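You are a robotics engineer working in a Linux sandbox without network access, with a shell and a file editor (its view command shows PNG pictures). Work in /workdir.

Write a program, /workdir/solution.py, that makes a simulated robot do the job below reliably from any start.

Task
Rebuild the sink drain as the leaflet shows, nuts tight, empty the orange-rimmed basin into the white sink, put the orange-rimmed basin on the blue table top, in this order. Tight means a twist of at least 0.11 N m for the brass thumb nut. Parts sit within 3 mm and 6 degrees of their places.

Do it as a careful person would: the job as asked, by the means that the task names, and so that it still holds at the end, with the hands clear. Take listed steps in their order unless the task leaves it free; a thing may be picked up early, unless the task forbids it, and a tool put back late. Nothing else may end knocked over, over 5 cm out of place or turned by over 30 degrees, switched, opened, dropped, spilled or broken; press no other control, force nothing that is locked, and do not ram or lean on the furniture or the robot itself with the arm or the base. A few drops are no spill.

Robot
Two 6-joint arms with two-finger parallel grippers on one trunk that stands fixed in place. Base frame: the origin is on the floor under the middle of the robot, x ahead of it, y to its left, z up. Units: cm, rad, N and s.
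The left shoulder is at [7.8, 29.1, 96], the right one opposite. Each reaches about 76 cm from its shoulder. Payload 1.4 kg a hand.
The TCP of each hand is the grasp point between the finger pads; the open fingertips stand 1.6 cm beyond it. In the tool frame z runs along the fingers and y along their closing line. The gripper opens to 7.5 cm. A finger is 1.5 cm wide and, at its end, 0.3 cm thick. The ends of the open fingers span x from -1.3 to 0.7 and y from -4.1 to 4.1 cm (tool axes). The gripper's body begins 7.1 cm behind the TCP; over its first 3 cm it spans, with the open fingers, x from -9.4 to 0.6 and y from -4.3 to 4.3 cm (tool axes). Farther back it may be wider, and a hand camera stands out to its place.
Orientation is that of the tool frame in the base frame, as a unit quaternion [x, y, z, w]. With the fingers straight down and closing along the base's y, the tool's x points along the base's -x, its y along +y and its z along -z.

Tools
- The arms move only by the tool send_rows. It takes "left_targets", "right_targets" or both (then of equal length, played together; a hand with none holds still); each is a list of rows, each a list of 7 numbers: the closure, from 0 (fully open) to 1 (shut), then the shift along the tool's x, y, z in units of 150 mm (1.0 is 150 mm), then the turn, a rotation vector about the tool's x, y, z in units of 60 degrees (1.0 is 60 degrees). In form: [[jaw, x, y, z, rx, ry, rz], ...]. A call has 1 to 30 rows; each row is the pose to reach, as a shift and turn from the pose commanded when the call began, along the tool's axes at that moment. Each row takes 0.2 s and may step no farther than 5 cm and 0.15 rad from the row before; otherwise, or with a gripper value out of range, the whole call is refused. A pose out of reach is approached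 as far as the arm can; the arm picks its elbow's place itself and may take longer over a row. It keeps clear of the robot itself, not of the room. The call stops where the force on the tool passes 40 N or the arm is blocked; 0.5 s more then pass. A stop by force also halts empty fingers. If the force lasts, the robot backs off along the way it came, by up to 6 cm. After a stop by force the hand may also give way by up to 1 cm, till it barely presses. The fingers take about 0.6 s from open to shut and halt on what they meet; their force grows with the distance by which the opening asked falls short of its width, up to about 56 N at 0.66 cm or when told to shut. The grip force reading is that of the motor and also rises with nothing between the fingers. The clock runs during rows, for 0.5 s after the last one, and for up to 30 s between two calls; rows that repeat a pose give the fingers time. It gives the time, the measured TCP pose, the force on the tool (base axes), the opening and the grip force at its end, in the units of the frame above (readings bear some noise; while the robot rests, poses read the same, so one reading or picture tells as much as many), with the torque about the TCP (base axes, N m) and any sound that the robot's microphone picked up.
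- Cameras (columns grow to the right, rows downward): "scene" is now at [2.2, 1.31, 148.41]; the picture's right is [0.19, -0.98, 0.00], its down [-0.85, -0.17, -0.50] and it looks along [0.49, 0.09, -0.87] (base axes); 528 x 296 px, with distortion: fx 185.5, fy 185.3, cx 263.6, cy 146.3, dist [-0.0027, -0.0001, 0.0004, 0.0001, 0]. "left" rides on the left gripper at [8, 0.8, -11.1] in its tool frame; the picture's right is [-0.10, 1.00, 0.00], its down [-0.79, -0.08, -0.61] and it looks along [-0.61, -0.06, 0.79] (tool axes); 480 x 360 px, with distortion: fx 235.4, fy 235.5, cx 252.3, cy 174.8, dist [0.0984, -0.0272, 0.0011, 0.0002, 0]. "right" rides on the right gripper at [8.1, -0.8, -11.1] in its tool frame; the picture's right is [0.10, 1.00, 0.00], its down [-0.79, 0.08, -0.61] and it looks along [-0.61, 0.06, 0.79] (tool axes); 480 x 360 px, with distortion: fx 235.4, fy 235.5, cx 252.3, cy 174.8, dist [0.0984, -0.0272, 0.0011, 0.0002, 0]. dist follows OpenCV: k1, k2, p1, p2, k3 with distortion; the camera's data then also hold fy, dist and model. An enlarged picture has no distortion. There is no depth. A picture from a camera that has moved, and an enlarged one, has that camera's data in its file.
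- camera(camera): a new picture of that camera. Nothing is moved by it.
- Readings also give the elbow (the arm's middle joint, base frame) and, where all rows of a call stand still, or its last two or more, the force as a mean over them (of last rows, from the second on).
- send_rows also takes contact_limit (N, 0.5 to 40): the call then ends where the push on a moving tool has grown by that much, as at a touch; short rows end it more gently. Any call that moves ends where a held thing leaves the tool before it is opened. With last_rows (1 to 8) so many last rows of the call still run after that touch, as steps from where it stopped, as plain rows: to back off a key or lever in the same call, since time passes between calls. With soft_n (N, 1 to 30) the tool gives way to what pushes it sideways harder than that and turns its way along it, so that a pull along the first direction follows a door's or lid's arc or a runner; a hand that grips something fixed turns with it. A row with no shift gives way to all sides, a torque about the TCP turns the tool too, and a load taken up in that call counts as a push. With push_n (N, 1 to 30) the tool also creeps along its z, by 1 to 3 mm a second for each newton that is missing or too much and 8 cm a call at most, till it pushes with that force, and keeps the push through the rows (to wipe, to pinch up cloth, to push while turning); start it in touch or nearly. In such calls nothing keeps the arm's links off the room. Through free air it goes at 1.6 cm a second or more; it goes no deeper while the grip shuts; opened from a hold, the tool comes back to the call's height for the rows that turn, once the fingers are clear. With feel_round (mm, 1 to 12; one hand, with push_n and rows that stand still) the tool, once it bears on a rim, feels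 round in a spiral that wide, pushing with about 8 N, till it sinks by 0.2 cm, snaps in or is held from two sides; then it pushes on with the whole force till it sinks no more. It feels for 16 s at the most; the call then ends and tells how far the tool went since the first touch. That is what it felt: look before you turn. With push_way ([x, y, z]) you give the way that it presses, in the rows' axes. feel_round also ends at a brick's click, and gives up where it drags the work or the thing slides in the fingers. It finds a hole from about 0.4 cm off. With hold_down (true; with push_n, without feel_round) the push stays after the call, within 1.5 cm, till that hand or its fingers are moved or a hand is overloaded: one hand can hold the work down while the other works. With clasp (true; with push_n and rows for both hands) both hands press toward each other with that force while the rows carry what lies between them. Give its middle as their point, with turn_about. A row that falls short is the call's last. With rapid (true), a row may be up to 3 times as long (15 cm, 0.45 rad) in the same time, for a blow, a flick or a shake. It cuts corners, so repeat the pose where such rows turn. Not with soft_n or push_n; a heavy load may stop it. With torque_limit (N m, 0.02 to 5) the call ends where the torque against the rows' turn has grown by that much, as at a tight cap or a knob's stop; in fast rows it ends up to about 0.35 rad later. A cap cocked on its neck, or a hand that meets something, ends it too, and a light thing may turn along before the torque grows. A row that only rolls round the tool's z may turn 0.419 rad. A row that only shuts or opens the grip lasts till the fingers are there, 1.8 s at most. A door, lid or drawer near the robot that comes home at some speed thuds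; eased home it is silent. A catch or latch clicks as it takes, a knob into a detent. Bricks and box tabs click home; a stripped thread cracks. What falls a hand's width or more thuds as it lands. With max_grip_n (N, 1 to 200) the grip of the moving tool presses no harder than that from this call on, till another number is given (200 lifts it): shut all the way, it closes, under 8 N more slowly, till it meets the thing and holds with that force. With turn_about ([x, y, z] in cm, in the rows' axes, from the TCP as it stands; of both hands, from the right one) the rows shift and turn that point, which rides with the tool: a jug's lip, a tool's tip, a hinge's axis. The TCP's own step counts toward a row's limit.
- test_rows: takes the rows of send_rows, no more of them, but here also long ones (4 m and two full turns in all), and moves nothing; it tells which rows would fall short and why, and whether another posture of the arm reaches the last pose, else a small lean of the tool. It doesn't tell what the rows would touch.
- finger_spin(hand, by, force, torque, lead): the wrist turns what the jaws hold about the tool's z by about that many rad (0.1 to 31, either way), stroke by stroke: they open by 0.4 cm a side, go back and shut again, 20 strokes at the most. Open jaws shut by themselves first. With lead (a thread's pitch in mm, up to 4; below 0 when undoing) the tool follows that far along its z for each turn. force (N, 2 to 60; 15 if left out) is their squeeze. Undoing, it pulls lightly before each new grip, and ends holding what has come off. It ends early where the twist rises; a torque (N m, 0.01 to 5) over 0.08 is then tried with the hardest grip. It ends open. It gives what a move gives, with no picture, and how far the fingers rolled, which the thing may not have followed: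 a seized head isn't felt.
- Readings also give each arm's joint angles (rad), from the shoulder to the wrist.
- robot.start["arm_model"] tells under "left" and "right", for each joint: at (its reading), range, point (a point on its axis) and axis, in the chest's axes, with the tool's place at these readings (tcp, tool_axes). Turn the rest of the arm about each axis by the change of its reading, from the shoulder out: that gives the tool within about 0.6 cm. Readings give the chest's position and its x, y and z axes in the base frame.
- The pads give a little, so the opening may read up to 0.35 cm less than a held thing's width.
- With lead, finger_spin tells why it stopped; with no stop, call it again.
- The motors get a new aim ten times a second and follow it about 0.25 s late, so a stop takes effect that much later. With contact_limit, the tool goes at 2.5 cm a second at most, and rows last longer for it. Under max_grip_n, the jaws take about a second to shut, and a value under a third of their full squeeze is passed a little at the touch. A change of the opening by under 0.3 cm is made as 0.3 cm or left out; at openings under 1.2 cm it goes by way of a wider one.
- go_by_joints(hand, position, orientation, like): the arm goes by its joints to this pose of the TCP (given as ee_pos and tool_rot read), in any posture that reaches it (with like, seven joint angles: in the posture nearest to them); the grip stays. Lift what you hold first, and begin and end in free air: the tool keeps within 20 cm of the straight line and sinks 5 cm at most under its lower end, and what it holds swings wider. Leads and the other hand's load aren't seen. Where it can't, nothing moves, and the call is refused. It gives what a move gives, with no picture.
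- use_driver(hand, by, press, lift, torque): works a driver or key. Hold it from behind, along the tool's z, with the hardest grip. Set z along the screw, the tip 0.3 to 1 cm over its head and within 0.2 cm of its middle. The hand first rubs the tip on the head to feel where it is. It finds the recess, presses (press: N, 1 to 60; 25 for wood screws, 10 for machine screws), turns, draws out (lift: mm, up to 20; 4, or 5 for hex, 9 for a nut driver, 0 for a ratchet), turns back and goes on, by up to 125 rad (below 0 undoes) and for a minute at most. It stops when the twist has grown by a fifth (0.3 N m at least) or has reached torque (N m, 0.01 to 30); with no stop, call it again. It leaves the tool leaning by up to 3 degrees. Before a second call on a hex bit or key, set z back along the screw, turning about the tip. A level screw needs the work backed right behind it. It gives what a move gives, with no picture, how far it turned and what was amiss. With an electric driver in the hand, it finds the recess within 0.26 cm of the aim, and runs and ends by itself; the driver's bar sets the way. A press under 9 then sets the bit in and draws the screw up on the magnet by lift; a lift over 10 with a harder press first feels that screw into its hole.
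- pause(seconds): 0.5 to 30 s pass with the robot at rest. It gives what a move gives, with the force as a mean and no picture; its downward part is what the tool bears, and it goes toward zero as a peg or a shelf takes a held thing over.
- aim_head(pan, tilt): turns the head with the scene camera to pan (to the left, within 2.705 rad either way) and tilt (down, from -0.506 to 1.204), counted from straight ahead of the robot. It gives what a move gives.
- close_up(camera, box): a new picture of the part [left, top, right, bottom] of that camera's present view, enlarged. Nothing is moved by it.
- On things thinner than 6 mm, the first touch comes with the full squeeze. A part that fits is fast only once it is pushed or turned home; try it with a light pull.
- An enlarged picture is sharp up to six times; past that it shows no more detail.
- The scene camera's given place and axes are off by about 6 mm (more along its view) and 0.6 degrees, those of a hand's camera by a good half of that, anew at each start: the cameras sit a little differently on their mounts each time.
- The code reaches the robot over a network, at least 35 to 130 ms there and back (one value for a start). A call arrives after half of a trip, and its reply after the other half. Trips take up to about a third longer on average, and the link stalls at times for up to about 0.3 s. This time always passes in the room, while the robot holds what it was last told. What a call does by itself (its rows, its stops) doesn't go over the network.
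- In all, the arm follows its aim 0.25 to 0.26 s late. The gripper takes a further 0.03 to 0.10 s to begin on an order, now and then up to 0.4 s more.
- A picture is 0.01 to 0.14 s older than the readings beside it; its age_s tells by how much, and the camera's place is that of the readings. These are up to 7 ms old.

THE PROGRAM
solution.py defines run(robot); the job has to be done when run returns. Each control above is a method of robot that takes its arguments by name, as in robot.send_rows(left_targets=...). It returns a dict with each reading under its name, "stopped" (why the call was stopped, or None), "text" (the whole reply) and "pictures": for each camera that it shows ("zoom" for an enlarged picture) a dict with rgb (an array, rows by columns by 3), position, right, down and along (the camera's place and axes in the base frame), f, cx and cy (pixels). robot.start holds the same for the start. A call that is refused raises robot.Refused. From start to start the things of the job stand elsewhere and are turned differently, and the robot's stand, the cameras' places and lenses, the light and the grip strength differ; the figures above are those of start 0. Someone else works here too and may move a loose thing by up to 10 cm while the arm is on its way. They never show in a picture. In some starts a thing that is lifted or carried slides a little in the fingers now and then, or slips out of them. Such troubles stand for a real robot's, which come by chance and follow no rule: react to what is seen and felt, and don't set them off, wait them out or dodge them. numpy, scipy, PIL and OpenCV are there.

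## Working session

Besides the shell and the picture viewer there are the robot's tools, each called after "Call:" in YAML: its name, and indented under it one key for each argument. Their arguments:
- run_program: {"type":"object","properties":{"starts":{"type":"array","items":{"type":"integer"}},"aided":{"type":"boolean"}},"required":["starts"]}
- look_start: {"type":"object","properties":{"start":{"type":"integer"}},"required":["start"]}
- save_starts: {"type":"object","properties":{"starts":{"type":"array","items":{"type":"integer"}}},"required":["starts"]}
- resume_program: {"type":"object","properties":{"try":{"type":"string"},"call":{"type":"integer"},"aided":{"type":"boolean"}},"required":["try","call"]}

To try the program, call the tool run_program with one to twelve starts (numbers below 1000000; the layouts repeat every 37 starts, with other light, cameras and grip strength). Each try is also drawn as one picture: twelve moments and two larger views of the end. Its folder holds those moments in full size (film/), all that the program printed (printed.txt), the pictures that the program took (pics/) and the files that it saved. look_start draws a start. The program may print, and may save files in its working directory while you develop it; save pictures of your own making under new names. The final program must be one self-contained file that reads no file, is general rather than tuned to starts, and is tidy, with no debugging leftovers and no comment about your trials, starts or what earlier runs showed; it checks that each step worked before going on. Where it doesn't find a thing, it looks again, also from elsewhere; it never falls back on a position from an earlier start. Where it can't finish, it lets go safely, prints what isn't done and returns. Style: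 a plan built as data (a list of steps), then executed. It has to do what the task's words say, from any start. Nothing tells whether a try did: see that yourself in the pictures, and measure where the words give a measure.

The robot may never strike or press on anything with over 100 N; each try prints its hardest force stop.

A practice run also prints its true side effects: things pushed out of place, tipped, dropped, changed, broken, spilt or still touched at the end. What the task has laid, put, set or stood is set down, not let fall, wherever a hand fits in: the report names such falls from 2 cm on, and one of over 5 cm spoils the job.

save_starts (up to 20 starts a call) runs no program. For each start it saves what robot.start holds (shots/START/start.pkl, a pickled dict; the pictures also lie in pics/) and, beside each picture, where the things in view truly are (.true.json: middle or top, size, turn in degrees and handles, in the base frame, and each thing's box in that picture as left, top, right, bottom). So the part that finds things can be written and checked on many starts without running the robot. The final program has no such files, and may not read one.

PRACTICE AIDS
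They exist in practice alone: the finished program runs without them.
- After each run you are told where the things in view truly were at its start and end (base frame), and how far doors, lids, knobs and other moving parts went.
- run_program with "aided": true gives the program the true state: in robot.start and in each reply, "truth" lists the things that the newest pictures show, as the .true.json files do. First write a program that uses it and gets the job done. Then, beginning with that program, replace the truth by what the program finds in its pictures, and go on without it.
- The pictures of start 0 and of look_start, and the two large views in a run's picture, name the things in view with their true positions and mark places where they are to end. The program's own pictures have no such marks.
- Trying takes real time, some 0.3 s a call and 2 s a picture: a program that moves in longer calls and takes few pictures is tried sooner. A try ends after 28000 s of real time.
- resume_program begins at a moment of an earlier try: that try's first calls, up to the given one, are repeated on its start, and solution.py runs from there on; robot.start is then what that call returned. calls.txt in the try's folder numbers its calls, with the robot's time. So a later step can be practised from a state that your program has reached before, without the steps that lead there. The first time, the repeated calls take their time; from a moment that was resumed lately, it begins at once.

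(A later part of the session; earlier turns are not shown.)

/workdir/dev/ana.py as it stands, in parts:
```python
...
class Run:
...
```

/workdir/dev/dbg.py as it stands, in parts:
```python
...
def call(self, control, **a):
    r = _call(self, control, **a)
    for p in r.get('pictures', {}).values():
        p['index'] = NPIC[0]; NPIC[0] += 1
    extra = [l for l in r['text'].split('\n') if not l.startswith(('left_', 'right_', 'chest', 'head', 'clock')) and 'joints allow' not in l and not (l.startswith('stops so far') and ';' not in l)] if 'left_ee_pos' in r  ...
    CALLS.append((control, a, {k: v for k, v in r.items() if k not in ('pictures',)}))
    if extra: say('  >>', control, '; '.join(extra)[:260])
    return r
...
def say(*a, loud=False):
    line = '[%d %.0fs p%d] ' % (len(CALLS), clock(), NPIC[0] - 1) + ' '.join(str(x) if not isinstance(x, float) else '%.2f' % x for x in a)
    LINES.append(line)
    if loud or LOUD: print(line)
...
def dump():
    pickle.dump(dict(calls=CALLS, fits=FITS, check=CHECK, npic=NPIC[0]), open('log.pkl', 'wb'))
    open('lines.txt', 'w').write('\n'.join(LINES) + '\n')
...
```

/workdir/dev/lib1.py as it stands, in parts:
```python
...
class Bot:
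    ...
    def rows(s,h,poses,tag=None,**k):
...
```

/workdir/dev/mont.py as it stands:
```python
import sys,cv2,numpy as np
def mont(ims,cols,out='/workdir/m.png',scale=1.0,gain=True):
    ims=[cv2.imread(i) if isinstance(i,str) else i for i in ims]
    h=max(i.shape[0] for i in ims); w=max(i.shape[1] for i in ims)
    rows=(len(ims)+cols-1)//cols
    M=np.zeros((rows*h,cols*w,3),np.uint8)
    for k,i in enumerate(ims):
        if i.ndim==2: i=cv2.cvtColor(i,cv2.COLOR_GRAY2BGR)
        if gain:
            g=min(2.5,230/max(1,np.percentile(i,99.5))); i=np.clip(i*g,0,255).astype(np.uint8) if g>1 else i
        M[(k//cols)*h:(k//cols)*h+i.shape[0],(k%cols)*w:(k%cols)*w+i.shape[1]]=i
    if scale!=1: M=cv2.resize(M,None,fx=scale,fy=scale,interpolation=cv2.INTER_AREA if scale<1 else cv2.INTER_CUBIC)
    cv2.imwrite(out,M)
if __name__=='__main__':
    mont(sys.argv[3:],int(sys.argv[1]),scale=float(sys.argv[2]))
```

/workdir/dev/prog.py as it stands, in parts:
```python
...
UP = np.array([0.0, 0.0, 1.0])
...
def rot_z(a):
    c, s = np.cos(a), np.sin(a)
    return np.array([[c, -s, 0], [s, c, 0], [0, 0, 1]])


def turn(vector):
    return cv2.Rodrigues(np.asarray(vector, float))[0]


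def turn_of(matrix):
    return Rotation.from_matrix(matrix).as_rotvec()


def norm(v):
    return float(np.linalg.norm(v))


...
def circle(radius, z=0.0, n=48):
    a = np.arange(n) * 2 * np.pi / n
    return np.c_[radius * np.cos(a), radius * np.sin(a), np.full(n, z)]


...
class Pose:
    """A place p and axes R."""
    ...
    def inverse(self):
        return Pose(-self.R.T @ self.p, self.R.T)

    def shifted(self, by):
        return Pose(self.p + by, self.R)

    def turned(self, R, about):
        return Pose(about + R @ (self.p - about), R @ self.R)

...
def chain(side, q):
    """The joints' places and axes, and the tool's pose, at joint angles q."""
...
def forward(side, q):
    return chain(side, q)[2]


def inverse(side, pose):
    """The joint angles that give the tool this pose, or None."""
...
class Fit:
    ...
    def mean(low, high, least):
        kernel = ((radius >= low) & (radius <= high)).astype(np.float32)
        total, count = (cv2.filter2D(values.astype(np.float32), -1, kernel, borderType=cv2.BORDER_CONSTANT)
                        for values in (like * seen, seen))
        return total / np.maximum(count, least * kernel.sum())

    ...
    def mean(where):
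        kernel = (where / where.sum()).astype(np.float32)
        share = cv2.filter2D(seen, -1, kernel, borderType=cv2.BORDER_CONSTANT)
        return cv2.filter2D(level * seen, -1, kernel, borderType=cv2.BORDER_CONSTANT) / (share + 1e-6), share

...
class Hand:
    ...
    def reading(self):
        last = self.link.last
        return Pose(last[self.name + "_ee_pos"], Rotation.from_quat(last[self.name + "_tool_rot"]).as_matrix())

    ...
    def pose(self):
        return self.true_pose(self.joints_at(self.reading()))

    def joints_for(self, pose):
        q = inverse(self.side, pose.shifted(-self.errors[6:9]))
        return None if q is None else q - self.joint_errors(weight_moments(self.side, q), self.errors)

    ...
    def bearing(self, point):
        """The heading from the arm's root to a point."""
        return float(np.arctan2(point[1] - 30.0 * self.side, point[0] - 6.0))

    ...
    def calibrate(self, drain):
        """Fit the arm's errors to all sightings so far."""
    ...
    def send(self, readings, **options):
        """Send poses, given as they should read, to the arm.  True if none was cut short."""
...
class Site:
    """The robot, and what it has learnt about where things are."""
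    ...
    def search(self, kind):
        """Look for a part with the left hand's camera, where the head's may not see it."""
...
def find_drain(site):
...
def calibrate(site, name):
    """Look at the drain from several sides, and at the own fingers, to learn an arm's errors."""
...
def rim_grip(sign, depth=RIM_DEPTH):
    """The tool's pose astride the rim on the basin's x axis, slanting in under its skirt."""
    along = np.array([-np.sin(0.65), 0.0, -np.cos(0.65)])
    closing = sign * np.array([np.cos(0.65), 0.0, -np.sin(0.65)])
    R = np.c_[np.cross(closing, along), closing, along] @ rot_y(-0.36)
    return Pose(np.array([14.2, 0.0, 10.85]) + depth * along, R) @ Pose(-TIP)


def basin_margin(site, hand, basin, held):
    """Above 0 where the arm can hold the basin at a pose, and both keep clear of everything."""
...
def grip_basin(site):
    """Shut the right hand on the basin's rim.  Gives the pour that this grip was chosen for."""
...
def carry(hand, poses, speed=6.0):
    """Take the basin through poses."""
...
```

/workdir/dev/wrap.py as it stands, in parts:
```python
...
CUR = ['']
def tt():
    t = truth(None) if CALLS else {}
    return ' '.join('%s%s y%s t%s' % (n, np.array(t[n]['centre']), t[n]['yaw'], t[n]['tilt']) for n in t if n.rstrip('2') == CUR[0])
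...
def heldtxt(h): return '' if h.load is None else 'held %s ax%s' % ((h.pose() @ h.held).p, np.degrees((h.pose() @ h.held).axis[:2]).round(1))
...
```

```bash
cd /workdir/dev; cat > f1.py <<'EOF'
from ana import *
import re
def rd(r): return Pose(r['right_ee_pos'],Rotation.from_quat(r['right_tool_rot']).as_matrix())
for name in sys.argv[1:]:
    R=Run(name); cmd=None; out=[]
    first=next(c[2] for c in R.calls if 'right_ee_pos' in c[2]); cmd=rd(first)
    for i,(ctl,a,r) in enumerate(R.calls):
        if ctl!='send_rows' or 'right_targets' not in a: continue
        row=np.array(a['right_targets'][-1]); cmd=cmd@Pose(row[1:4]*15,turn(row[4:]*np.pi/3)); m=rd(r)
        if r['stopped'] or 'out of reach' in r['text']:
            if r['stopped'] and 'blocked' in r['stopped']: out.append('BLOCK@%d'%i); break
            cmd=m; continue
        d=norm(cmd.p-m.p)
        if d>4.5:
            dq=inverse(-1,cmd)-inverse(-1,m); out.append('%.1f/%.2f/J4 %.3f/n%d'%(d,norm(turn_of(cmd.R@m.R.T)),dq[3],len(a['right_targets'])))
    big=sorted([o for o in out if o[0]!='B'],key=lambda s:-float(s.split('/')[0]))[:4]
    print(name,big,out[-3:] if out and out[-1][0]=='B' else '')
EOF
python3 f1.py 30.2 30.3 30.5 30.9 30.16 30.18 31.2 31.3 31.9 31.11 31.12 31.18 33.11 33.48 34.11 34.48 34.85 34.122 34.159 34.196 34.233 34.270 2>&1 | cut -c1-260
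```

```text
30.2 ['7.5/0.26/J4 -0.172/n6', '7.2/0.25/J4 -0.166/n6', '6.7/0.23/J4 -0.150/n6', '6.0/0.21/J4 -0.125/n6'] ['7.2/0.25/J4 -0.166/n6', '7.5/0.26/J4 -0.172/n6', 'BLOCK@55']
30.3 [] 
30.5 [] 
30.9 ['7.0/0.26/J4 -0.178/n5', '7.0/0.26/J4 -0.172/n5', '6.9/0.27/J4 -0.181/n5', '6.7/0.24/J4 -0.172/n5'] 
30.16 [] 
30.18 [] 
31.2 ['6.6/0.23/J4 -0.152/n6', '5.9/0.21/J4 -0.133/n6', '5.2/0.19/J4 -0.111/n6'] ['5.9/0.21/J4 -0.133/n6', '6.6/0.23/J4 -0.152/n6', 'BLOCK@53']
31.3 ['7.7/0.26/J4 -0.170/n5', '7.6/0.27/J4 -0.172/n6', '7.4/0.26/J4 -0.167/n5', '7.4/0.26/J4 -0.161/n6'] 
31.9 ['7.1/0.26/J4 -0.174/n5', '7.0/0.26/J4 -0.174/n5', '7.0/0.26/J4 -0.175/n5', '6.9/0.25/J4 -0.176/n5'] 
31.11 ['7.5/0.26/J4 -0.174/n5', '7.5/0.27/J4 -0.161/n5', '7.4/0.26/J4 -0.180/n6', '7.4/0.26/J4 -0.181/n5'] 
31.12 ['7.6/0.26/J4 -0.162/n6', '7.6/0.25/J4 -0.164/n5', '7.5/0.26/J4 -0.176/n5', '7.4/0.26/J4 -0.172/n5'] 
31.18 ['7.2/0.25/J4 -0.167/n6', '6.5/0.23/J4 -0.151/n6', '5.2/0.20/J4 -0.128/n6'] ['6.5/0.23/J4 -0.151/n6', '7.2/0.25/J4 -0.167/n6', 'BLOCK@446']
33.11 ['7.5/0.26/J4 -0.167/n5', '7.4/0.26/J4 -0.161/n5', '7.1/0.26/J4 -0.164/n5', '6.9/0.24/J4 -0.167/n5'] 
33.48 ['7.3/0.26/J4 -0.164/n5', '7.1/0.25/J4 -0.169/n5', '7.0/0.26/J4 -0.160/n5', '7.0/0.24/J4 -0.169/n5'] 
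34.11 ['7.7/0.27/J4 -0.177/n5', '7.2/0.27/J4 -0.158/n5', '7.0/0.25/J4 -0.177/n5', '6.9/0.25/J4 -0.174/n5'] 
34.48 ['7.1/0.25/J4 -0.166/n5', '6.9/0.26/J4 -0.165/n5', '6.8/0.24/J4 -0.176/n5', '6.6/0.25/J4 -0.152/n5'] 
34.85 ['7.3/0.26/J4 -0.156/n5', '7.0/0.26/J4 -0.169/n5', '6.7/0.24/J4 -0.172/n5', '6.6/0.24/J4 -0.162/n5'] 
34.122 ['6.9/0.26/J4 -0.182/n5', '6.7/0.24/J4 -0.178/n5', '6.7/0.26/J4 -0.159/n5', '5.6/0.21/J4 -0.145/n5'] 
34.159 ['7.0/0.26/J4 -0.180/n5', '7.0/0.26/J4 -0.175/n5', '6.7/0.24/J4 -0.174/n5', '6.6/0.25/J4 -0.168/n5'] 
34.196 ['7.3/0.26/J4 -0.168/n5', '6.9/0.26/J4 -0.162/n5', '6.8/0.25/J4 -0.176/n5', '6.7/0.25/J4 -0.171/n4'] 
34.233 ['7.2/0.26/J4 -0.175/n5', '7.1/0.26/J4 -0.168/n5', '7.0/0.25/J4 -0.175/n5', '6.6/0.24/J4 -0.157/n5'] 
34.270 ['7.4/0.26/J4 -0.168/n5', '7.1/0.26/J4 -0.171/n5', '7.1/0.26/J4 -0.167/n5', '7.0/0.25/J4 -0.174/n5'] 
```

```bash
cd /workdir/dev; cat > f2.py <<'EOF'
from ana import *
import re
def rd(r): return Pose(r['right_ee_pos'],Rotation.from_quat(r['right_tool_rot']).as_matrix())
# inner volume as points
g=np.stack(np.meshgrid(np.arange(-13.5,13.6,.5),np.arange(-13.5,13.6,.5),np.arange(.35,11.5,.3)),-1).reshape(-1,3)
g=g[np.hypot(g[:,0],g[:,1])<10.2+2.8*g[:,2]/11.5]; dv=.25*.3
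def water(b,V):
    P=b(g); lip=b(circle(13.2,11.5))[:,2].min(); o=np.argsort(P[:,2]); n=min(int(V/dv),int((P[:,2]<lip).sum()))
    return n*dv,(P[o[:n]].mean(0) if n else b.p)
def mom(q,p):
    pts,ax,_=chain(-1,q); l=p-pts; return .01*(l[:,0]*ax[:,1]-l[:,1]*ax[:,0])
D={}
for name in '30.9 31.3 31.9 31.11 31.12 34.11 34.48 34.85 34.122 34.159 34.196 34.233 34.270'.split():
    R=Run(name); L=open(R.dir+'/lines.txt').read().split('\n')
    bear={int(l[1:].split()[0])-1 for l in L if ' bear True' in l}
    sign=int(re.search(r'plan_pour.*= \(\S+ \((-?1)',' \n'.join(L)).group(1)); held=rim_grip(sign).inverse()
    cmd=rd(next(c[2] for c in R.calls if 'right_ee_pos' in c[2])); rows=[]
    for i,(ctl,a,r) in enumerate(R.calls):
        if ctl!='send_rows' or 'right_targets' not in a: continue
        row=np.array(a['right_targets'][-1]); cmd=cmd@Pose(row[1:4]*15,turn(row[4:]*np.pi/3)); m=rd(r)
        if r['stopped'] or 'out of reach' in r['text']: 
            if i>min(bear): break
            cmd=m; continue
        if i in bear and (m@held).p[2]>77.5 or i in bear and (m@held).tilt>.3:
            q=inverse(-1,m); rows.append((q,m@held,inverse(-1,cmd)-q,r['right_force'][2]))
    D[name]=rows
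def pred(rows,V,C,W0,zc):
    out=[];
    for q,b,dq,f in rows:
        v,c=water(b,V); V=min(V,v+dv)
        out.append(C*(W0*mom(q,b(zc*UP))+v*.0098*mom(q,c)))
    return np.array(out)
pickle.dump(D,open('f2.pkl','wb'))
V={k:450. for k in D}; W0=2.3
for it in range(3):
    M=np.vstack([pred(D[k],V[k],1,W0,5.5) for k in D]); Y=np.vstack([[r[2] for r in D[k]] for k in D])
    C=(M*Y).sum(0)/np.maximum((M*M).sum(0),1e-9)
    print('C',C.round(4).tolist(),'rms',(M*C-Y).std(0).round(4).tolist(),'mean',(M*C-Y).mean(0).round(4).tolist())
    for k in D:
        Yk=np.array([r[2] for r in D[k]]); Vs=V[k]+np.array([-60,-30,-10,0,10,30,60]); V[k]=Vs[np.argmin([((pred(D[k],v,C,W0,5.5)-Yk)**2).sum() for v in Vs])]
    print({k:(v,round(np.mean([r[3] for r in D[k][:8]]),1)) for k,v in V.items()})
np.set_printoptions(precision=3)
k='34.48'
for r,p in list(zip(D[k],pred(D[k],V[k],C,W0,5.5)))[::2]: print('%.2f'%r[1].tilt,r[2][1:],p[1:],r[3],round(water(r[1],V[k])[0]))
EOF
python3 f2.py
```

```text
C [0.0, -0.012, -0.0131, -0.1011, -0.1059, -0.1119] rms [0.0038, 0.0059, 0.0072, 0.017, 0.0193, 0.0068] mean [0.0005, 0.0002, 0.0017, 0.0041, 0.0019, 0.0032]
{'30.9': (np.float64(390.0), np.float64(-6.4)), '31.3': (np.float64(390.0), np.float64(-6.9)), '31.9': (np.float64(390.0), np.float64(-5.7)), '31.11': (np.float64(390.0), np.float64(-6.6)), '31.12': (np.float64(390.0), np.float64(-6.7)), '34.11': (np.float64(420.0), np.float64(-6.5)), '34.48': (np.float64(390.0), np.float64(-6.2)), '34.85': (np.float64(390.0), np.float64(-6.4)), '34.122': (np.float64(390.0), np.float64(-6.6)), '34.159': (np.float64(390.0), np.float64(-6.2)), '34.196': (np.float64(390.0), np.float64(-6.8)), '34.233': (np.float64(390.0), np.float64(-6.3)), '34.270': (np.float64(390.0), np.float64(-6.8))}
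C [0.0, -0.0128, -0.0141, -0.1092, -0.1121, -0.1211] rms [0.0038, 0.0059, 0.0068, 0.0151, 0.0167, 0.0066] mean [0.0005, -0.0001, 0.0014, 0.0029, 0.0007, 0.0026]
{'30.9': (np.float64(360.0), np.float64(-6.4)), '31.3': (np.float64(360.0), np.float64(-6.9)), '31.9': (np.float64(360.0), np.float64(-5.7)), '31.11': (np.float64(360.0), np.float64(-6.6)), '31.12': (np.float64(360.0), np.float64(-6.7)), '34.11': (np.float64(390.0), np.float64(-6.5)), '34.48': (np.float64(360.0), np.float64(-6.2)), '34.85': (np.float64(360.0), np.float64(-6.4)), '34.122': (np.float64(360.0), np.float64(-6.6)), '34.159': (np.float64(360.0), np.float64(-6.2)), '34.196': (np.float64(360.0), np.float64(-6.8)), '34.233': (np.float64(330.0), np.float64(-6.3)), '34.270': (np.float64(360.0), np.float64(-6.8))}
C [0.0, -0.0133, -0.0148, -0.1142, -0.1158, -0.1267] rms [0.0038, 0.0059, 0.0066, 0.0141, 0.0152, 0.0066] mean [0.0005, -0.0002, 0.0011, 0.0023, 0.0001, 0.0022]
{'30.9': (np.float64(330.0), np.float64(-6.4)), '31.3': (np.float64(330.0), np.float64(-6.9)), '31.9': (np.float64(330.0), np.float64(-5.7)), '31.11': (np.float64(330.0), np.float64(-6.6)), '31.12': (np.float64(330.0), np.float64(-6.7)), '34.11': (np.float64(360.0), np.float64(-6.5)), '34.48': (np.float64(330.0), np.float64(-6.2)), '34.85': (np.float64(330.0), np.float64(-6.4)), '34.122': (np.float64(330.0), np.float64(-6.6)), '34.159': (np.float64(330.0), np.float64(-6.2)), '34.196': (np.float64(330.0), np.float64(-6.8)), '34.233': (np.float64(320.0), np.float64(-6.3)), '34.270': (np.float64(330.0), np.float64(-6.8))}
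0.06 [-0.038 -0.031 -0.036 -0.137  0.042] [-0.03  -0.023 -0.037 -0.135  0.042] -6.8 330
0.06 [-0.031 -0.03  -0.041 -0.121  0.047] [-0.026 -0.024 -0.051 -0.13   0.042] -6.9 330
0.07 [-0.032 -0.025 -0.068 -0.111  0.047] [-0.022 -0.027 -0.076 -0.12   0.04 ] -6.4 330
0.08 [-0.024 -0.031 -0.104 -0.084  0.045] [-0.021 -0.033 -0.115 -0.097  0.039] -6.1 330
0.09 [-0.027 -0.037 -0.164 -0.04   0.05 ] [-0.024 -0.04  -0.16  -0.048  0.039] -7.9 330
0.07 [-0.032 -0.04  -0.165  0.035  0.046] [-0.027 -0.04  -0.168  0.022  0.041] -6.4 330
0.22 [-0.032 -0.032 -0.169  0.039  0.031] [-0.028 -0.039 -0.162  0.033  0.026] -6.3 330
0.55 [-0.022 -0.043 -0.169 -0.025  0.001] [-0.027 -0.039 -0.165 -0.035  0.002] -5.7 330
0.83 [-0.03  -0.037 -0.148 -0.072 -0.014] [-0.025 -0.035 -0.136 -0.092 -0.016] -5.6 330
0.90 [-0.029 -0.034 -0.13  -0.097 -0.02 ] [-0.025 -0.033 -0.124 -0.107 -0.021] -5.9 330
0.98 [-0.02  -0.036 -0.118 -0.113 -0.028] [-0.021 -0.027 -0.099 -0.108 -0.022] -6.2 264
1.05 [-0.014 -0.038 -0.1   -0.124 -0.032] [-0.017 -0.02  -0.07  -0.1   -0.02 ] -6.7 175
1.12 [-0.019 -0.024 -0.081 -0.119 -0.026] [-0.013 -0.015 -0.047 -0.09  -0.018] -4.3 99
1.19 [-0.013 -0.027 -0.039 -0.111 -0.034] [-0.011 -0.011 -0.033 -0.081 -0.016] -3.7 45
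1.27 [-0.016 -0.01  -0.041 -0.098 -0.015] [-0.009 -0.008 -0.021 -0.074 -0.016] -3.9 8
1.34 [-0.006 -0.01  -0.026 -0.087 -0.016] [-0.008 -0.007 -0.015 -0.073 -0.017] -3.2 0
1.41 [ 0.    -0.012 -0.018 -0.079 -0.009] [-0.008 -0.006 -0.009 -0.073 -0.019] -2.7 0
1.49 [-0.003 -0.013  0.004 -0.071 -0.022] [-0.008 -0.005 -0.004 -0.072 -0.02 ] -2.9 0
1.69 [-0.002 -0.006  0.023 -0.058 -0.028] [-0.008 -0.003  0.01  -0.056 -0.024] -2.0 0
```

```bash
cd /workdir/dev; cat > s3.py <<'EOF'
GIVE = np.array([1/80]*3 + [1/10]*3)
def msag(hand, basin, weight=6.5):
    q = hand.joints_for(basin @ hand.held.inverse())
    pts, ax, tool = chain(hand.side, q); l = tool(hand.held(2.5 * UP)) - pts
    return q, -0.01 * weight * GIVE * (l[:, 0] * ax[:, 1] - l[:, 1] * ax[:, 0])
def cmd_for(hand, basin):
    q, s = msag(hand, basin); return forward(hand.side, q + s)
def go(hand, basins, tag, **o):
    start = hand.command
    ok = hand.send([cmd_for(hand, b) for b in basins], **o)
    r = hand.link.last; lag = norm(cmd_for(hand, basins[-1]).p - hand.reading().p)
    if not ok:
        hand.link.call('pause', seconds=1.0)
        q, s = msag(hand, hand.pose() @ hand.held); hand.command = hand.aim = forward(hand.side, q + s)
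    txt = '%s %s lag %.1f n%d %s' % (tag, 'ok' if ok else 'BLOCK', lag, len(basins), '' if ok else [l for l in r['text'].split('\n') if 'stopped' in l or 'reach' in l][0][:30])
    say(txt, heldtxt(hand), tt())
    return ok
def line(a, b, n): 
    return [Pose(a.p + (b.p - a.p) * k / n, turn(turn_of(b.R @ a.R.T) * k / n) @ a.R) for k in range(1, n + 1)]
OPT = {241.7: 0, 233.4: 1, 232.0: 2, 245.3: 3, 217.3: 4, 201.1: 5, 199.8: 6, 188.2: 7}
def run(robot):
    f = robot.start['pictures']['scene']['f']; v = OPT[min(OPT, key=lambda k: abs(k - f))]
    try:
        site = Site(robot); CUR[0] = 'basin'
        find_drain(site); calibrate(site, 'right')
        hand = site.hands['right']
        pour, lip = grip_basin(site)
        lifted = site.basin.shifted(UP * 9)
        carry(hand, [site.basin.shifted(UP * height) for height in (0.7, 1.4, 2.1, 2.8, 3.6, 4.6, 6, 7.5)] + [lifted], 3.0)
        hand.sag = np.zeros(6); hand.lag = np.zeros(3)
        go(hand, [lifted], 'lift')
        B = Pose(site.drain + [-6, 0, 15], rot_z(hand.bearing(site.drain) + np.pi))
        say([round(basin_margin(site, hand, b, hand.held), 2) for b in line(lifted, B, 4)], loud=True)
        n = (30, 30, 20, 20, 15, 15, 30, 30)[v]
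        if not go(hand, line(lifted, B, n), 'carry'): go(hand, line(hand.pose() @ hand.held, B, 10), 'carry2')
        side = rot_z(hand.bearing(site.drain))[:, 1]; out = []
        last = B
        for back in (0, 0.15, 0.3):
            b = B.turned(turn(-side * back), B(np.array([13, 0, 9.]))).shifted(-UP * 5 * back)
            if basin_margin(site, hand, b, hand.held) < -0.5: break
            tests = {'turn': lambda: line(last, b, 4), 'still1': lambda: [b], 'still4': lambda: [b] * 4, 'slow12': lambda: line(b, b.shifted(side), 6) + line(b.shifted(side), b, 6),
                     'mid10': lambda: line(b, b.shifted(5 * side), 5) + line(b.shifted(5 * side), b, 5), 'mid10r': lambda: line(b, b.shifted(5 * side), 5) + line(b.shifted(5 * side), b, 5) + [b],
                     'fast10': lambda: line(b, b.shifted(-10 * side), 5) + line(b.shifted(-10 * side), b, 5), 'still12': lambda: [b] * 12}
            names = list(tests)[1:]; names = ['turn'] + (names if v % 2 == 0 else names[::-1])
            for name in names:
                ok = go(hand, tests[name](), '%.2f %s' % (back, name))
                out.append('%s%s' % (name, '' if ok else '!')); 
                if not ok:
                    for _ in range(3):
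                        if go(hand, line(hand.pose() @ hand.held, b, 2), 'back'): break
            out.append('| %.1f' % norm(hand.command.p - hand.reading().p)); last = b
        say(v, *out, loud=True)
    except Exception:
        say(traceback.format_exc()[-900:], loud=True)
    finally: dump()
EOF
./build.sh dbg.py wrap.py s3.py; cat build.sh
```

```text
#!/bin/bash
# build.sh [extra files]: src/*.py + extras -> solution.py ; src only -> dev/prog.py (importable)
cd /workdir/dev; cat src/*.py > prog.py; cat prog.py "$@" > /workdir/solution.py; python3 -m py_compile /workdir/solution.py
```

Call:
run_program:
  starts: [11,48,85,122]
  aided: true

```text
start 11: the program ran to its end; ended at 123 s after 70 calls; force stops 0; side effects: utility basin is still touched; picture: runs/035_start11/film.png
truly, at the start (base frame, cm): teal trap cup middle [32.4, 35.2, 76.0], turned -114.0 degrees; orange float ball middle [21.4, 16.0, 75.1], turned 162.0 degrees; black seal ring middle [50.1, 42.0, 74.4], turned -57.0 degrees; blue dip funnel middle [27.3, 15.7, 75.7], turned 178.0 degrees; yellow hair sieve middle [43.0, 12.0, 74.7], turned 175.0 degrees; cream drain grate middle [49.3, 21.6, 75.1], turned -87.0 degrees; brass thumb nut middle [23.1, 32.2, 74.7], turned 64.0 degrees; brass thumb nut middle [33.9, 19.5, 74.7], turned -109.0 degrees; orange-rimmed basin middle [52.9, -44.6, 79.8], turned 176.0 degrees; blue table top top [52.9, -10.0, 74.0], turned -90.0 degrees; grey ball rest middle [25.9, 23.0, 74.2], turned -90.0 degrees
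truly, at the end (base frame, cm): teal trap cup middle [32.4, 35.2, 76.0], turned -114.0 degrees; orange float ball middle [21.4, 16.0, 75.1], turned 162.0 degrees; black seal ring middle [50.1, 42.0, 74.4], turned -57.0 degrees; blue dip funnel middle [27.3, 15.7, 75.7], turned 178.0 degrees; yellow hair sieve middle [43.0, 12.0, 74.7], turned 175.0 degrees; cream drain grate middle [49.3, 21.6, 75.1], turned -87.0 degrees; brass thumb nut middle [23.1, 32.2, 74.7], turned 64.0 degrees; brass thumb nut middle [33.9, 19.5, 74.7], turned -109.0 degrees; orange-rimmed basin middle [36.1, -9.6, 88.0], turned 166.0 degrees; blue table top top [52.9, -10.0, 74.0], turned -90.0 degrees; grey ball rest middle [25.9, 23.0, 74.2], turned -90.0 degrees
[45 76s p14] [np.float64(0.31), np.float64(0.04), np.float64(0.06), 0.23]
[70 123s p14] 0 turn still1 still4 slow12 mid10! mid10r! fast10 still12 | 6.6 turn still1 still4 slow12 mid10! mid10r! fast10 still12 | 7.1

start 48: the program ran to its end; ended at 120 s after 70 calls; force stops 0; side effects: utility basin is still touched; picture: runs/035_start48/film.png
truly, at the start (base frame, cm): teal trap cup middle [32.4, 35.2, 76.0], turned -114.0 degrees; orange float ball middle [21.4, 16.0, 75.1], turned 162.0 degrees; black seal ring middle [50.1, 42.0, 74.4], turned -57.0 degrees; blue dip funnel middle [27.3, 15.7, 75.7], turned 178.0 degrees; yellow hair sieve middle [43.0, 12.0, 74.7], turned 175.0 degrees; cream drain grate middle [49.3, 21.6, 75.1], turned -87.0 degrees; brass thumb nut middle [23.1, 32.2, 74.7], turned 64.0 degrees; brass thumb nut middle [33.9, 19.5, 74.7], turned -109.0 degrees; orange-rimmed basin middle [52.9, -44.6, 79.8], turned 176.0 degrees; blue table top top [52.9, -10.0,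 74.0], turned -90.0 degrees; grey ball rest middle [25.9, 23.0, 74.2], turned -90.0 degrees
truly, at the end (base frame, cm): teal trap cup middle [32.4, 35.2, 76.0], turned -114.0 degrees; orange float ball middle [21.4, 16.0, 75.1], turned 162.0 degrees; black seal ring middle [50.1, 42.0, 74.4], turned -57.0 degrees; blue dip funnel middle [27.3, 15.7, 75.7], turned 178.0 degrees; yellow hair sieve middle [43.0, 12.0, 74.7], turned 175.0 degrees; cream drain grate middle [49.3, 21.6, 75.1], turned -87.0 degrees; brass thumb nut middle [23.1, 32.2, 74.7], turned 64.0 degrees; brass thumb nut middle [33.9, 19.5, 74.7], turned -109.0 degrees; orange-rimmed basin middle [36.3, -10.1, 88.6], turned 164.0 degrees; blue table top top [52.9, -10.0, 74.0], turned -90.0 degrees; grey ball rest middle [25.9, 23.0, 74.2], turned -90.0 degrees
[45 74s p14] [np.float64(0.31), np.float64(0.05), np.float64(0.06), 0.23]
[70 120s p14] 1 turn still12 fast10 mid10r! mid10! slow12 still4 still1 | 6.2 turn still12 fast10 mid10r! mid10! slow12 still4 still1 | 6.8

start 85: the program ran to its end; ended at 195 s after 134 calls; force stops 0; side effects: spilled 16 ml or g; utility basin is still touched; something was spilt; picture: runs/035_start85/film.png
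truly, at the start (base frame, cm): teal trap cup middle [32.4, 35.2, 76.0], turned -114.0 degrees; orange float ball middle [21.4, 16.0, 75.1], turned 162.0 degrees; black seal ring middle [50.1, 42.0, 74.4], turned -57.0 degrees; blue dip funnel middle [27.3, 15.7, 75.7], turned 178.0 degrees; yellow hair sieve middle [43.0, 12.0, 74.7], turned 175.0 degrees; cream drain grate middle [49.3, 21.6, 75.1], turned -87.0 degrees; brass thumb nut middle [23.1, 32.2, 74.7], turned 64.0 degrees; brass thumb nut middle [33.9, 19.5, 74.7], turned -109.0 degrees; orange-rimmed basin middle [52.9, -44.6, 79.8], turned 176.0 degrees; blue table top top [52.9, -10.0, 74.0], turned -90.0 degrees; grey ball rest middle [25.9, 23.0, 74.2], turned -90.0 degrees
truly, at the end (base frame, cm): teal trap cup middle [32.4, 35.2, 76.0], turned -114.0 degrees; orange float ball middle [21.4, 16.0, 75.1], turned 162.0 degrees; black seal ring middle [50.1, 42.0, 74.4], turned -57.0 degrees; blue dip funnel middle [27.3, 15.7, 75.7], turned 178.0 degrees; yellow hair sieve middle [43.0, 12.0, 74.7], turned 175.0 degrees; cream drain grate middle [49.3, 21.6, 75.1], turned -87.0 degrees; brass thumb nut middle [23.1, 32.2, 74.7], turned 64.0 degrees; brass thumb nut middle [33.9, 19.5, 74.7], turned -109.0 degrees; orange-rimmed basin middle [33.1, -13.2, 77.3], turned 159.0 degrees; blue table top top [52.9, -10.0, 74.0], turned -90.0 degrees; grey ball rest middle [25.9, 23.0, 74.2], turned -90.0 degrees
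[45 75s p14] [np.float64(0.3), np.float64(0.04), np.float64(0.06), 0.21]
[134 195s p14] 2 turn still1 still4 slow12 mid10! mid10r! fast10 still12 | 5.7 turn still1 still4 slow12 mid10! mid10r! fast10 still12 | 6.0 turn! still1! still4! slow12! mid10! mid10r! fast10! still12! | 7.5

start 122: the program ran to its end; ended at 140 s after 82 calls; force stops 0; side effects: utility basin is still touched; picture: runs/035_start122/film.png
truly, at the start (base frame, cm): teal trap cup middle [32.4, 35.2, 76.0], turned -114.0 degrees; orange float ball middle [21.4, 16.0, 75.1], turned 162.0 degrees; black seal ring middle [50.1, 42.0, 74.4], turned -57.0 degrees; blue dip funnel middle [27.3, 15.7, 75.7], turned 178.0 degrees; yellow hair sieve middle [43.0, 12.0, 74.7], turned 175.0 degrees; cream drain grate middle [49.3, 21.6, 75.1], turned -87.0 degrees; brass thumb nut middle [23.1, 32.2, 74.7], turned 64.0 degrees; brass thumb nut middle [33.9, 19.5, 74.7], turned -109.0 degrees; orange-rimmed basin middle [52.9, -44.6, 79.8], turned 176.0 degrees; blue table top top [52.9, -10.0, 74.0], turned -90.0 degrees; grey ball rest middle [25.9, 23.0, 74.2], turned -90.0 degrees
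truly, at the end (base frame, cm): teal trap cup middle [32.4, 35.2, 76.0], turned -114.0 degrees; orange float ball middle [21.4, 16.0, 75.1], turned 162.0 degrees; black seal ring middle [50.1, 42.0, 74.4], turned -57.0 degrees; blue dip funnel middle [27.3, 15.7, 75.7], turned 178.0 degrees; yellow hair sieve middle [43.0, 12.0, 74.7], turned 175.0 degrees; cream drain grate middle [49.3, 21.6, 75.1], turned -87.0 degrees; brass thumb nut middle [23.1, 32.2, 74.7], turned 64.0 degrees; brass thumb nut middle [33.9, 19.5, 74.7], turned -109.0 degrees; orange-rimmed basin middle [36.5, -10.1, 90.5], turned 162.0 degrees; blue table top top [52.9, -10.0, 74.0], turned -90.0 degrees; grey ball rest middle [25.9, 23.0, 74.2], turned -90.0 degrees
[45 76s p14] [np.float64(0.3), np.float64(0.05), np.float64(0.08), 0.16]
[82 140s p14] 3 turn still12 fast10 mid10r! mid10! slow12 still4 still1 | 5.8 turn still12 fast10 mid10r! mid10! slow12 still4 still1 | 6.4 turn still12 fast10 mid10r! mid10! slow12 still4 still1 | 6.7
```

```bash
cd /workdir; for s in 11 122; do grep "lag" runs/035_start$s/lines.txt | cut -c1-170 | head -14; echo; done; grep "lag" runs/035_start85/lines.txt | grep -n "" | sed -n '22,34p' | cut -c1-170
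```

```text
[45 76s p14] lift ok lag 4.1 n1  held [ 52.58 -42.88  83.17] ax[ 0.3 -0.1] basin[ 52.  -44.8  88.1] y177.0 t1
[46 83s p14] carry ok lag 6.5 n30  held [36.21 -8.06 81.85] ax[ 0.1 -0.4] basin[ 35.7 -10.1  86.8] y166.0 t2
[47 84s p14] 0.00 turn ok lag 6.5 n4  held [36.22 -8.06 81.86] ax[ 0.1 -0.4] basin[ 35.7 -10.1  86.8] y166.0 t2
[48 85s p14] 0.00 still1 ok lag 6.5 n1  held [36.22 -8.06 81.86] ax[ 0.1 -0.4] basin[ 35.7 -10.1  86.8] y166.0 t2
[49 86s p14] 0.00 still4 ok lag 6.5 n4  held [36.24 -8.06 81.87] ax[ 0.1 -0.4] basin[ 35.7 -10.1  86.8] y166.0 t2
[50 89s p14] 0.00 slow12 ok lag 6.2 n12  held [36.37 -8.06 82.18] ax[ 0.2 -0.5] basin[ 35.8 -10.1  87.1] y165.0 t2
[52 92s p14] 0.00 mid10 BLOCK lag 7.0 n10 right hand out of reach, appro held [34.72 -5.73 81.7 ] ax[ 0.5 -0.1] basin[34.3 -7.8 86.6] y166.0 t2
[53 93s p14] back ok lag 6.0 n2  held [36.52 -8.16 82.52] ax[-0.1 -0.9] basin[ 36.  -10.2  87.4] y165.0 t1
[55 96s p14] 0.00 mid10r BLOCK lag 6.6 n11 right hand out of reach, appro held [35.18 -6.05 82.31] ax[-0.3 -0. ] basin[34.7 -8.1 87.2] y165.0 t2
[56 97s p14] back ok lag 6.3 n2  held [36.46 -8.12 82.06] ax[ 0.  -0.2] basin[ 35.9 -10.1  87. ] y165.0 t2
[57 100s p14] 0.00 fast10 ok lag 6.6 n10  held [36.32 -8.5  81.72] ax[0.  0.5] basin[ 35.8 -10.5  86.6] y166.0 t3
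[58 103s p14] 0.00 still12 ok lag 6.6 n12  held [36.34 -8.52 81.73] ax[0.  0.5] basin[ 35.8 -10.5  86.6] y166.0 t3
[59 104s p14] 0.15 turn ok lag 6.5 n4  held [37.77 -7.27 84.03] ax[-8.1 -5.3] basin[36.5 -9.8 88.8] y165.0 t8
[60 105s p14] 0.15 still1 ok lag 6.5 n1  held [37.73 -7.29 83.96] ax[-8.  -5.3] basin[36.5 -9.8 88.8] y165.0 t8

[45 76s p14] lift ok lag 4.1 n1  held [ 51.28 -44.83  82.99] ax[ 0.  -0.1] basin[ 52.2 -44.8  88.3] y177.0 t1
[46 81s p14] carry ok lag 6.2 n20  held [ 35.19 -10.27  81.87] ax[-0.   0.5] basin[ 35.8 -10.3  87.1] y164.0 t3
[47 82s p14] 0.00 turn ok lag 6.2 n4  held [ 35.19 -10.27  81.86] ax[0.1 0.4] basin[ 35.8 -10.3  87.2] y164.0 t3
[48 85s p14] 0.00 still12 ok lag 6.2 n12  held [ 35.19 -10.26  81.87] ax[0.1 0.4] basin[ 35.8 -10.3  87.2] y164.0 t3
[49 88s p14] 0.00 fast10 ok lag 6.4 n10  held [ 35.02 -10.44  81.73] ax[0.3 0.3] basin[ 35.7 -10.5  87. ] y164.0 t3
[51 91s p14] 0.00 mid10r BLOCK lag 6.5 n11 right hand out of reach, appro held [34.15 -8.68 81.79] ax[0.5 0. ] basin[34.8 -8.8 87. ] y164.0 t3
[52 92s p14] back ok lag 5.8 n2  held [ 35.63 -10.32  82.38] ax[-0.2 -0.6] basin[ 36.1 -10.4  87.6] y163.0 t2
[54 95s p14] 0.00 mid10 BLOCK lag 6.4 n10 right hand out of reach, appro held [34.5  -8.89 81.89] ax[-0.1 -0.2] basin[35.1 -9.1 87.1] y163.0 t2
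[55 96s p14] back ok lag 5.8 n2  held [ 35.62 -10.42  82.43] ax[-0.3 -0.5] basin[ 36.1 -10.5  87.7] y163.0 t2
[56 99s p14] 0.00 slow12 ok lag 5.8 n12  held [ 35.43 -10.56  82.35] ax[ 0.2 -0.1] basin[ 36.  -10.6  87.6] y163.0 t2
[57 100s p14] 0.00 still4 ok lag 5.8 n4  held [ 35.41 -10.55  82.35] ax[ 0.2 -0.1] basin[ 36.  -10.6  87.6] y163.0 t2
[58 101s p14] 0.00 still1 ok lag 5.8 n1  held [ 35.41 -10.55  82.35] ax[ 0.2 -0.1] basin[ 36.  -10.6  87.6] y163.0 t2
[59 102s p14] 0.15 turn ok lag 6.0 n4  held [36.87 -9.74 84.3 ] ax[-8.2 -5.3] basin[ 36.7 -10.4  89.4] y163.0 t9
[60 105s p14] 0.15 still12 ok lag 6.0 n12  held [36.87 -9.75 84.29] ax[-8.2 -5.3] basin[ 36.7 -10.4  89.4] y163.0 t9

22:[70 119s p14] 0.15 still12 ok lag 6.0 n12  held [37.57 -8.65 84.37] ax[-8.9 -4.8] basin[ 33.6 -12.8  77.6] y158.0 t40
23:[72 122s p14] 0.30 turn BLOCK lag 7.2 n4 right hand out of reach, appro held [36.86 -9.38 84.43] ax[-10.9  -7.5] basin[ 33.1 -13.2  77.3] y159.0 t37
24:[74 124s p14] back BLOCK lag 7.2 n2 right hand out of reach, appro held [36.85 -9.38 84.43] ax[-10.9  -7.5] basin[ 33.1 -13.2  77.3] y159.0 t37
25:[76 127s p14] back BLOCK lag 7.2 n2 right hand out of reach, appro held [36.85 -9.38 84.43] ax[-10.9  -7.5] basin[ 33.1 -13.2  77.3] y159.0 t37
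26:[78 129s p14] back BLOCK lag 7.2 n2 right hand out of reach, appro held [36.85 -9.38 84.43] ax[-10.9  -7.5] basin[ 33.1 -13.2  77.3] y159.0 t37
27:[80 132s p14] 0.30 still1 BLOCK lag 7.2 n1 right hand out of reach, appro held [36.85 -9.38 84.43] ax[-10.9  -7.5] basin[ 33.1 -13.2  77.3] y159.0 t37
28:[82 134s p14] back BLOCK lag 7.2 n2 right hand out of reach, appro held [36.84 -9.38 84.42] ax[-10.9  -7.5] basin[ 33.1 -13.2  77.3] y159.0 t37
29:[84 136s p14] back BLOCK lag 7.2 n2 right hand out of reach, appro held [36.84 -9.38 84.42] ax[-10.9  -7.5] basin[ 33.1 -13.2  77.3] y159.0 t37
30:[86 139s p14] back BLOCK lag 7.2 n2 right hand out of reach, appro held [36.84 -9.35 84.44] ax[-11.   -7.5] basin[ 33.1 -13.2  77.3] y159.0 t37
31:[88 141s p14] 0.30 still4 BLOCK lag 7.2 n4 right hand out of reach, appro held [36.84 -9.35 84.44] ax[-11.   -7.5] basin[ 33.1 -13.2  77.3] y159.0 t37
32:[90 143s p14] back BLOCK lag 7.2 n2 right hand out of reach, appro held [36.83 -9.35 84.44] ax[-11.   -7.5] basin[ 33.1 -13.2  77.3] y159.0 t37
33:[92 146s p14] back BLOCK lag 7.3 n2 right hand out of reach, appro held [36.83 -9.35 84.44] ax[-11.   -7.5] basin[ 33.1 -13.2  77.3] y159.0 t37
34:[94 148s p14] back BLOCK lag 7.3 n2 right hand out of reach, appro held [36.82 -9.35 84.41] ax[-10.9  -7.4] basin[ 33.1 -13.2  77.3] y159.0 t37
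```

```bash
cd /workdir; grep "lag\|bear\|set_gap" runs/035_start85/lines.txt | sed -n '3,34p' | cut -c1-30,60-200 | awk '{print}' | sed 's/held//' | cut -c1-190; cd dev; python3 - <<'EOF'
from ana import *
for n in ('35.85','35.11','35.48','35.122'):
    R=Run(n); print(n,[(i,r['right_finger_gap'],r['right_grasp_force']) for i,(c,a,r) in enumerate(R.calls) if 'right_ee_pos' in r and 44<i<70][::3])
print([r['text'][-300:] for c,a,r in Run('35.85').calls[58:64] if 'sound' in r['text'] or 'slip' in r['text']])
EOF
```

```text
[35 63s p14] set_gap r 0.00 ->79.8] y177.0 t0
[36 64s p14] bear True miss [--0.   -0.01 -0.    0.02  0.01 -0.02] F [ 2. -1. -2.] gap 1.98  [ 52.09 -43.41  74.71] ax[-0.7 -1.3] basin[ 52.7 -44.3  79.8] y177.0 t0
[37 65s p14] bear True miss [ -0.01 -0.02 -0.01  0.02  0.01 -0.02] F [ 3. -0. -3.] gap 1.98  [ 51.32 -43.6   75.02] ax[ 0.7 -0.2] basin[ 52.1 -44.4  80.1] y177.0 t2
[38 66s p14] bear True miss [ -0.01 -0.03 -0.01  0.01 -0.   -0.  ] F [ 1.  0. -3.] gap 1.98  [ 50.82 -43.74  75.21] ax[1.5 0.2] basin[ 51.6 -44.4  80.2] y178.0 t3
[39 68s p14] bear True miss [ -0.01 -0.03 -0.02 -0.   -0.03  0.01] F [ 1.  1. -5.] gap 1.98  [ 50.38 -44.    75.47] ax[2.5 0.9] basin[ 51.2 -44.6  80.4] y177.0 t4
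[40 69s p14] bear True miss [001 -0.04 -0.03 -0.01 -0.07  0.02] F [-0.  1. -7.] gap 1.98  [ 50.22 -44.13  75.71] ax[3.2 0.9] basin[ 51.1 -44.8  80.6] y177.0 t5
[41 70s p14] bear True miss [0   -0.04 -0.03 -0.03 -0.11  0.04] F [ 1. -0. -7.] gap 1.98  [ 50.62 -44.54  77.29] ax[2.5 1.3] basin[ 51.4 -45.3  82.1] y177.0 t5
[42 71s p14] bear True miss [0   -0.04 -0.03 -0.03 -0.13  0.04] F [ 0. -0. -7.] gap 1.98  [ 51.14 -44.47  79.27] ax[1.4 1. ] basin[ 51.8 -45.3  84.1] y177.0 t4
[43 73s p14] bear True miss [0   -0.04 -0.03 -0.03 -0.14  0.04] F [ 1. -1. -7.] gap 1.98  [ 51.42 -43.97  81.5 ] ax[0.5 0. ] basin[ 52.  -44.9  86.3] y177.0 t3
[44 74s p14] bear True miss [--0.01 -0.01 -0.01  0.01 -0.08 -0.01] F [1. 0. 1.] gap 1.20  [ 54.82 -40.72  91.01] ax[-11.1  -5.9] basin[ 52.1 -44.6  84.3] y179.0 t34
[45 75s p14] lift ok lag 1.9 n] ax[-11.4  -6.3] basin[ 52.1 -44.5  84.4] y179.0 t35
[46 80s p14] carry ok lag 0.6  ax[-12.   -9.6] basin[ 36.3 -18.4  83.2] y123.0 t44
[47 81s p14] 0.00 turn ok lag 74] ax[-10.8 -10.7] basin[ 35.7 -17.6  82.8] y124.0 t45
[48 82s p14] 0.00 still1 ok la0.74] ax[-10.8 -10.7] basin[ 35.7 -17.6  82.8] y124.0 t45
[49 83s p14] 0.00 still4 ok la0.74] ax[-10.8 -10.7] basin[ 35.7 -17.6  82.8] y124.0 t45
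[50 86s p14] 0.00 slow12 ok la90.02] ax[ -7.6 -12.7] basin[ 33.8 -15.9  81.5] y124.0 t49
[52 89s p14] 0.00 mid10 BLOCK  reach, appro  [36.48 -2.18 87.48] ax[ -4.9 -11.1] basin[ 30.9 -14.4  79.4] y124.0 t53
[53 90s p14] back ok lag 2.6 nx[-4.2 -5.8] basin[ 30.7 -14.1  78.5] y141.0 t56
[55 93s p14] 0.00 mid10r BLOCKf reach, appro  [37.42 -6.62 86.48] ax[-6.6 -2.2] basin[ 30.6 -13.9  78.4] y139.0 t55
[56 94s p14] back ok lag 3.1 nx[-4.6 -3.8] basin[ 30.9 -14.2  78.5] y143.0 t55
[57 96s p14] 0.00 fast10 ok la2  84.65] ax[-6.  4.] basin[ 31.4 -13.7  78.2] y165.0 t48
[58 99s p14] 0.00 still12 ok l11  84.65] ax[-6.  4.] basin[ 31.4 -13.7  78.2] y165.0 t48
[59 101s p14] 0.15 turn ok lag 85.09] ax[-10.4  -0.1] basin[ 31.2 -13.9  78. ] y167.0 t43
[60 102s p14] 0.15 still1 ok l4  85.09] ax[-10.4  -0.1] basin[ 31.2 -13.9  78. ] y167.0 t43
[61 103s p14] 0.15 still4 ok l4  85.09] ax[-10.4  -0.1] basin[ 31.2 -13.9  77.9] y167.0 t43
[62 106s p14] 0.15 slow12 ok l29  85.42] ax[-10.3  -2.4] basin[ 31.3 -13.7  77.9] y164.0 t44
[64 109s p14] 0.15 mid10 BLOCKf reach, appro  [ 37.42 -10.53  86.01] ax[-12.6  -0.6] basin[ 31.3 -12.8  78.1] y159.0 t44
[65 110s p14] back ok lag 4.5 ax[-11.1  -7.9] basin[ 31.8 -12.3  78.1] y154.0 t47
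[67 112s p14] 0.15 mid10r BLOCof reach, appro  [35.85 -4.85 86.27] ax[-9.9 -8.9] basin[ 31.  -11.2  78.1] y148.0 t45
[68 113s p14] back ok lag 4.3 ax[ -9.  -10.6] basin[ 31.7 -11.7  78.2] y150.0 t47
[69 116s p14] 0.15 fast10 ok l 84.37] ax[-8.9 -4.8] basin[ 33.6 -12.8  77.6] y158.0 t40
[70 119s p14] 0.15 still12 ok 5 84.37] ax[-8.9 -4.8] basin[ 33.6 -12.8  77.6] y158.0 t40
35.85 [(45, 0.93, 58.3), (48, 0.9, 58.6), (51, 0.9, 58.5), (54, 0.87, 58.6), (57, 1.02, 58.3), (60, 0.99, 57.9), (63, 0.96, 57.8), (66, 0.9, 58.1), (69, 1.05, 57.8)]
35.11 [(45, 1.98, 57.8), (48, 1.98, 57.9), (51, 1.98, 58.5), (54, 1.98, 58.1), (57, 1.98, 58.2), (60, 1.98, 58.1), (63, 1.98, 58.2), (66, 1.98, 57.9), (69, 1.98, 58.3)]
35.48 [(45, 1.98, 57.7), (48, 1.98, 57.5), (51, 1.98, 58.8), (54, 1.98, 58.1), (57, 1.98, 58.5), (60, 1.98, 58.1), (63, 1.98, 58.3), (66, 1.98, 58.2), (69, 1.98, 58.2)]
35.122 [(45, 1.98, 58.2), (48, 1.98, 57.6), (51, 1.98, 57.8), (54, 1.98, 57.8), (57, 1.98, 57.8), (60, 1.98, 57.6), (63, 1.98, 57.7), (66, 1.98, 57.6), (69, 1.98, 57.9)]
[]
```

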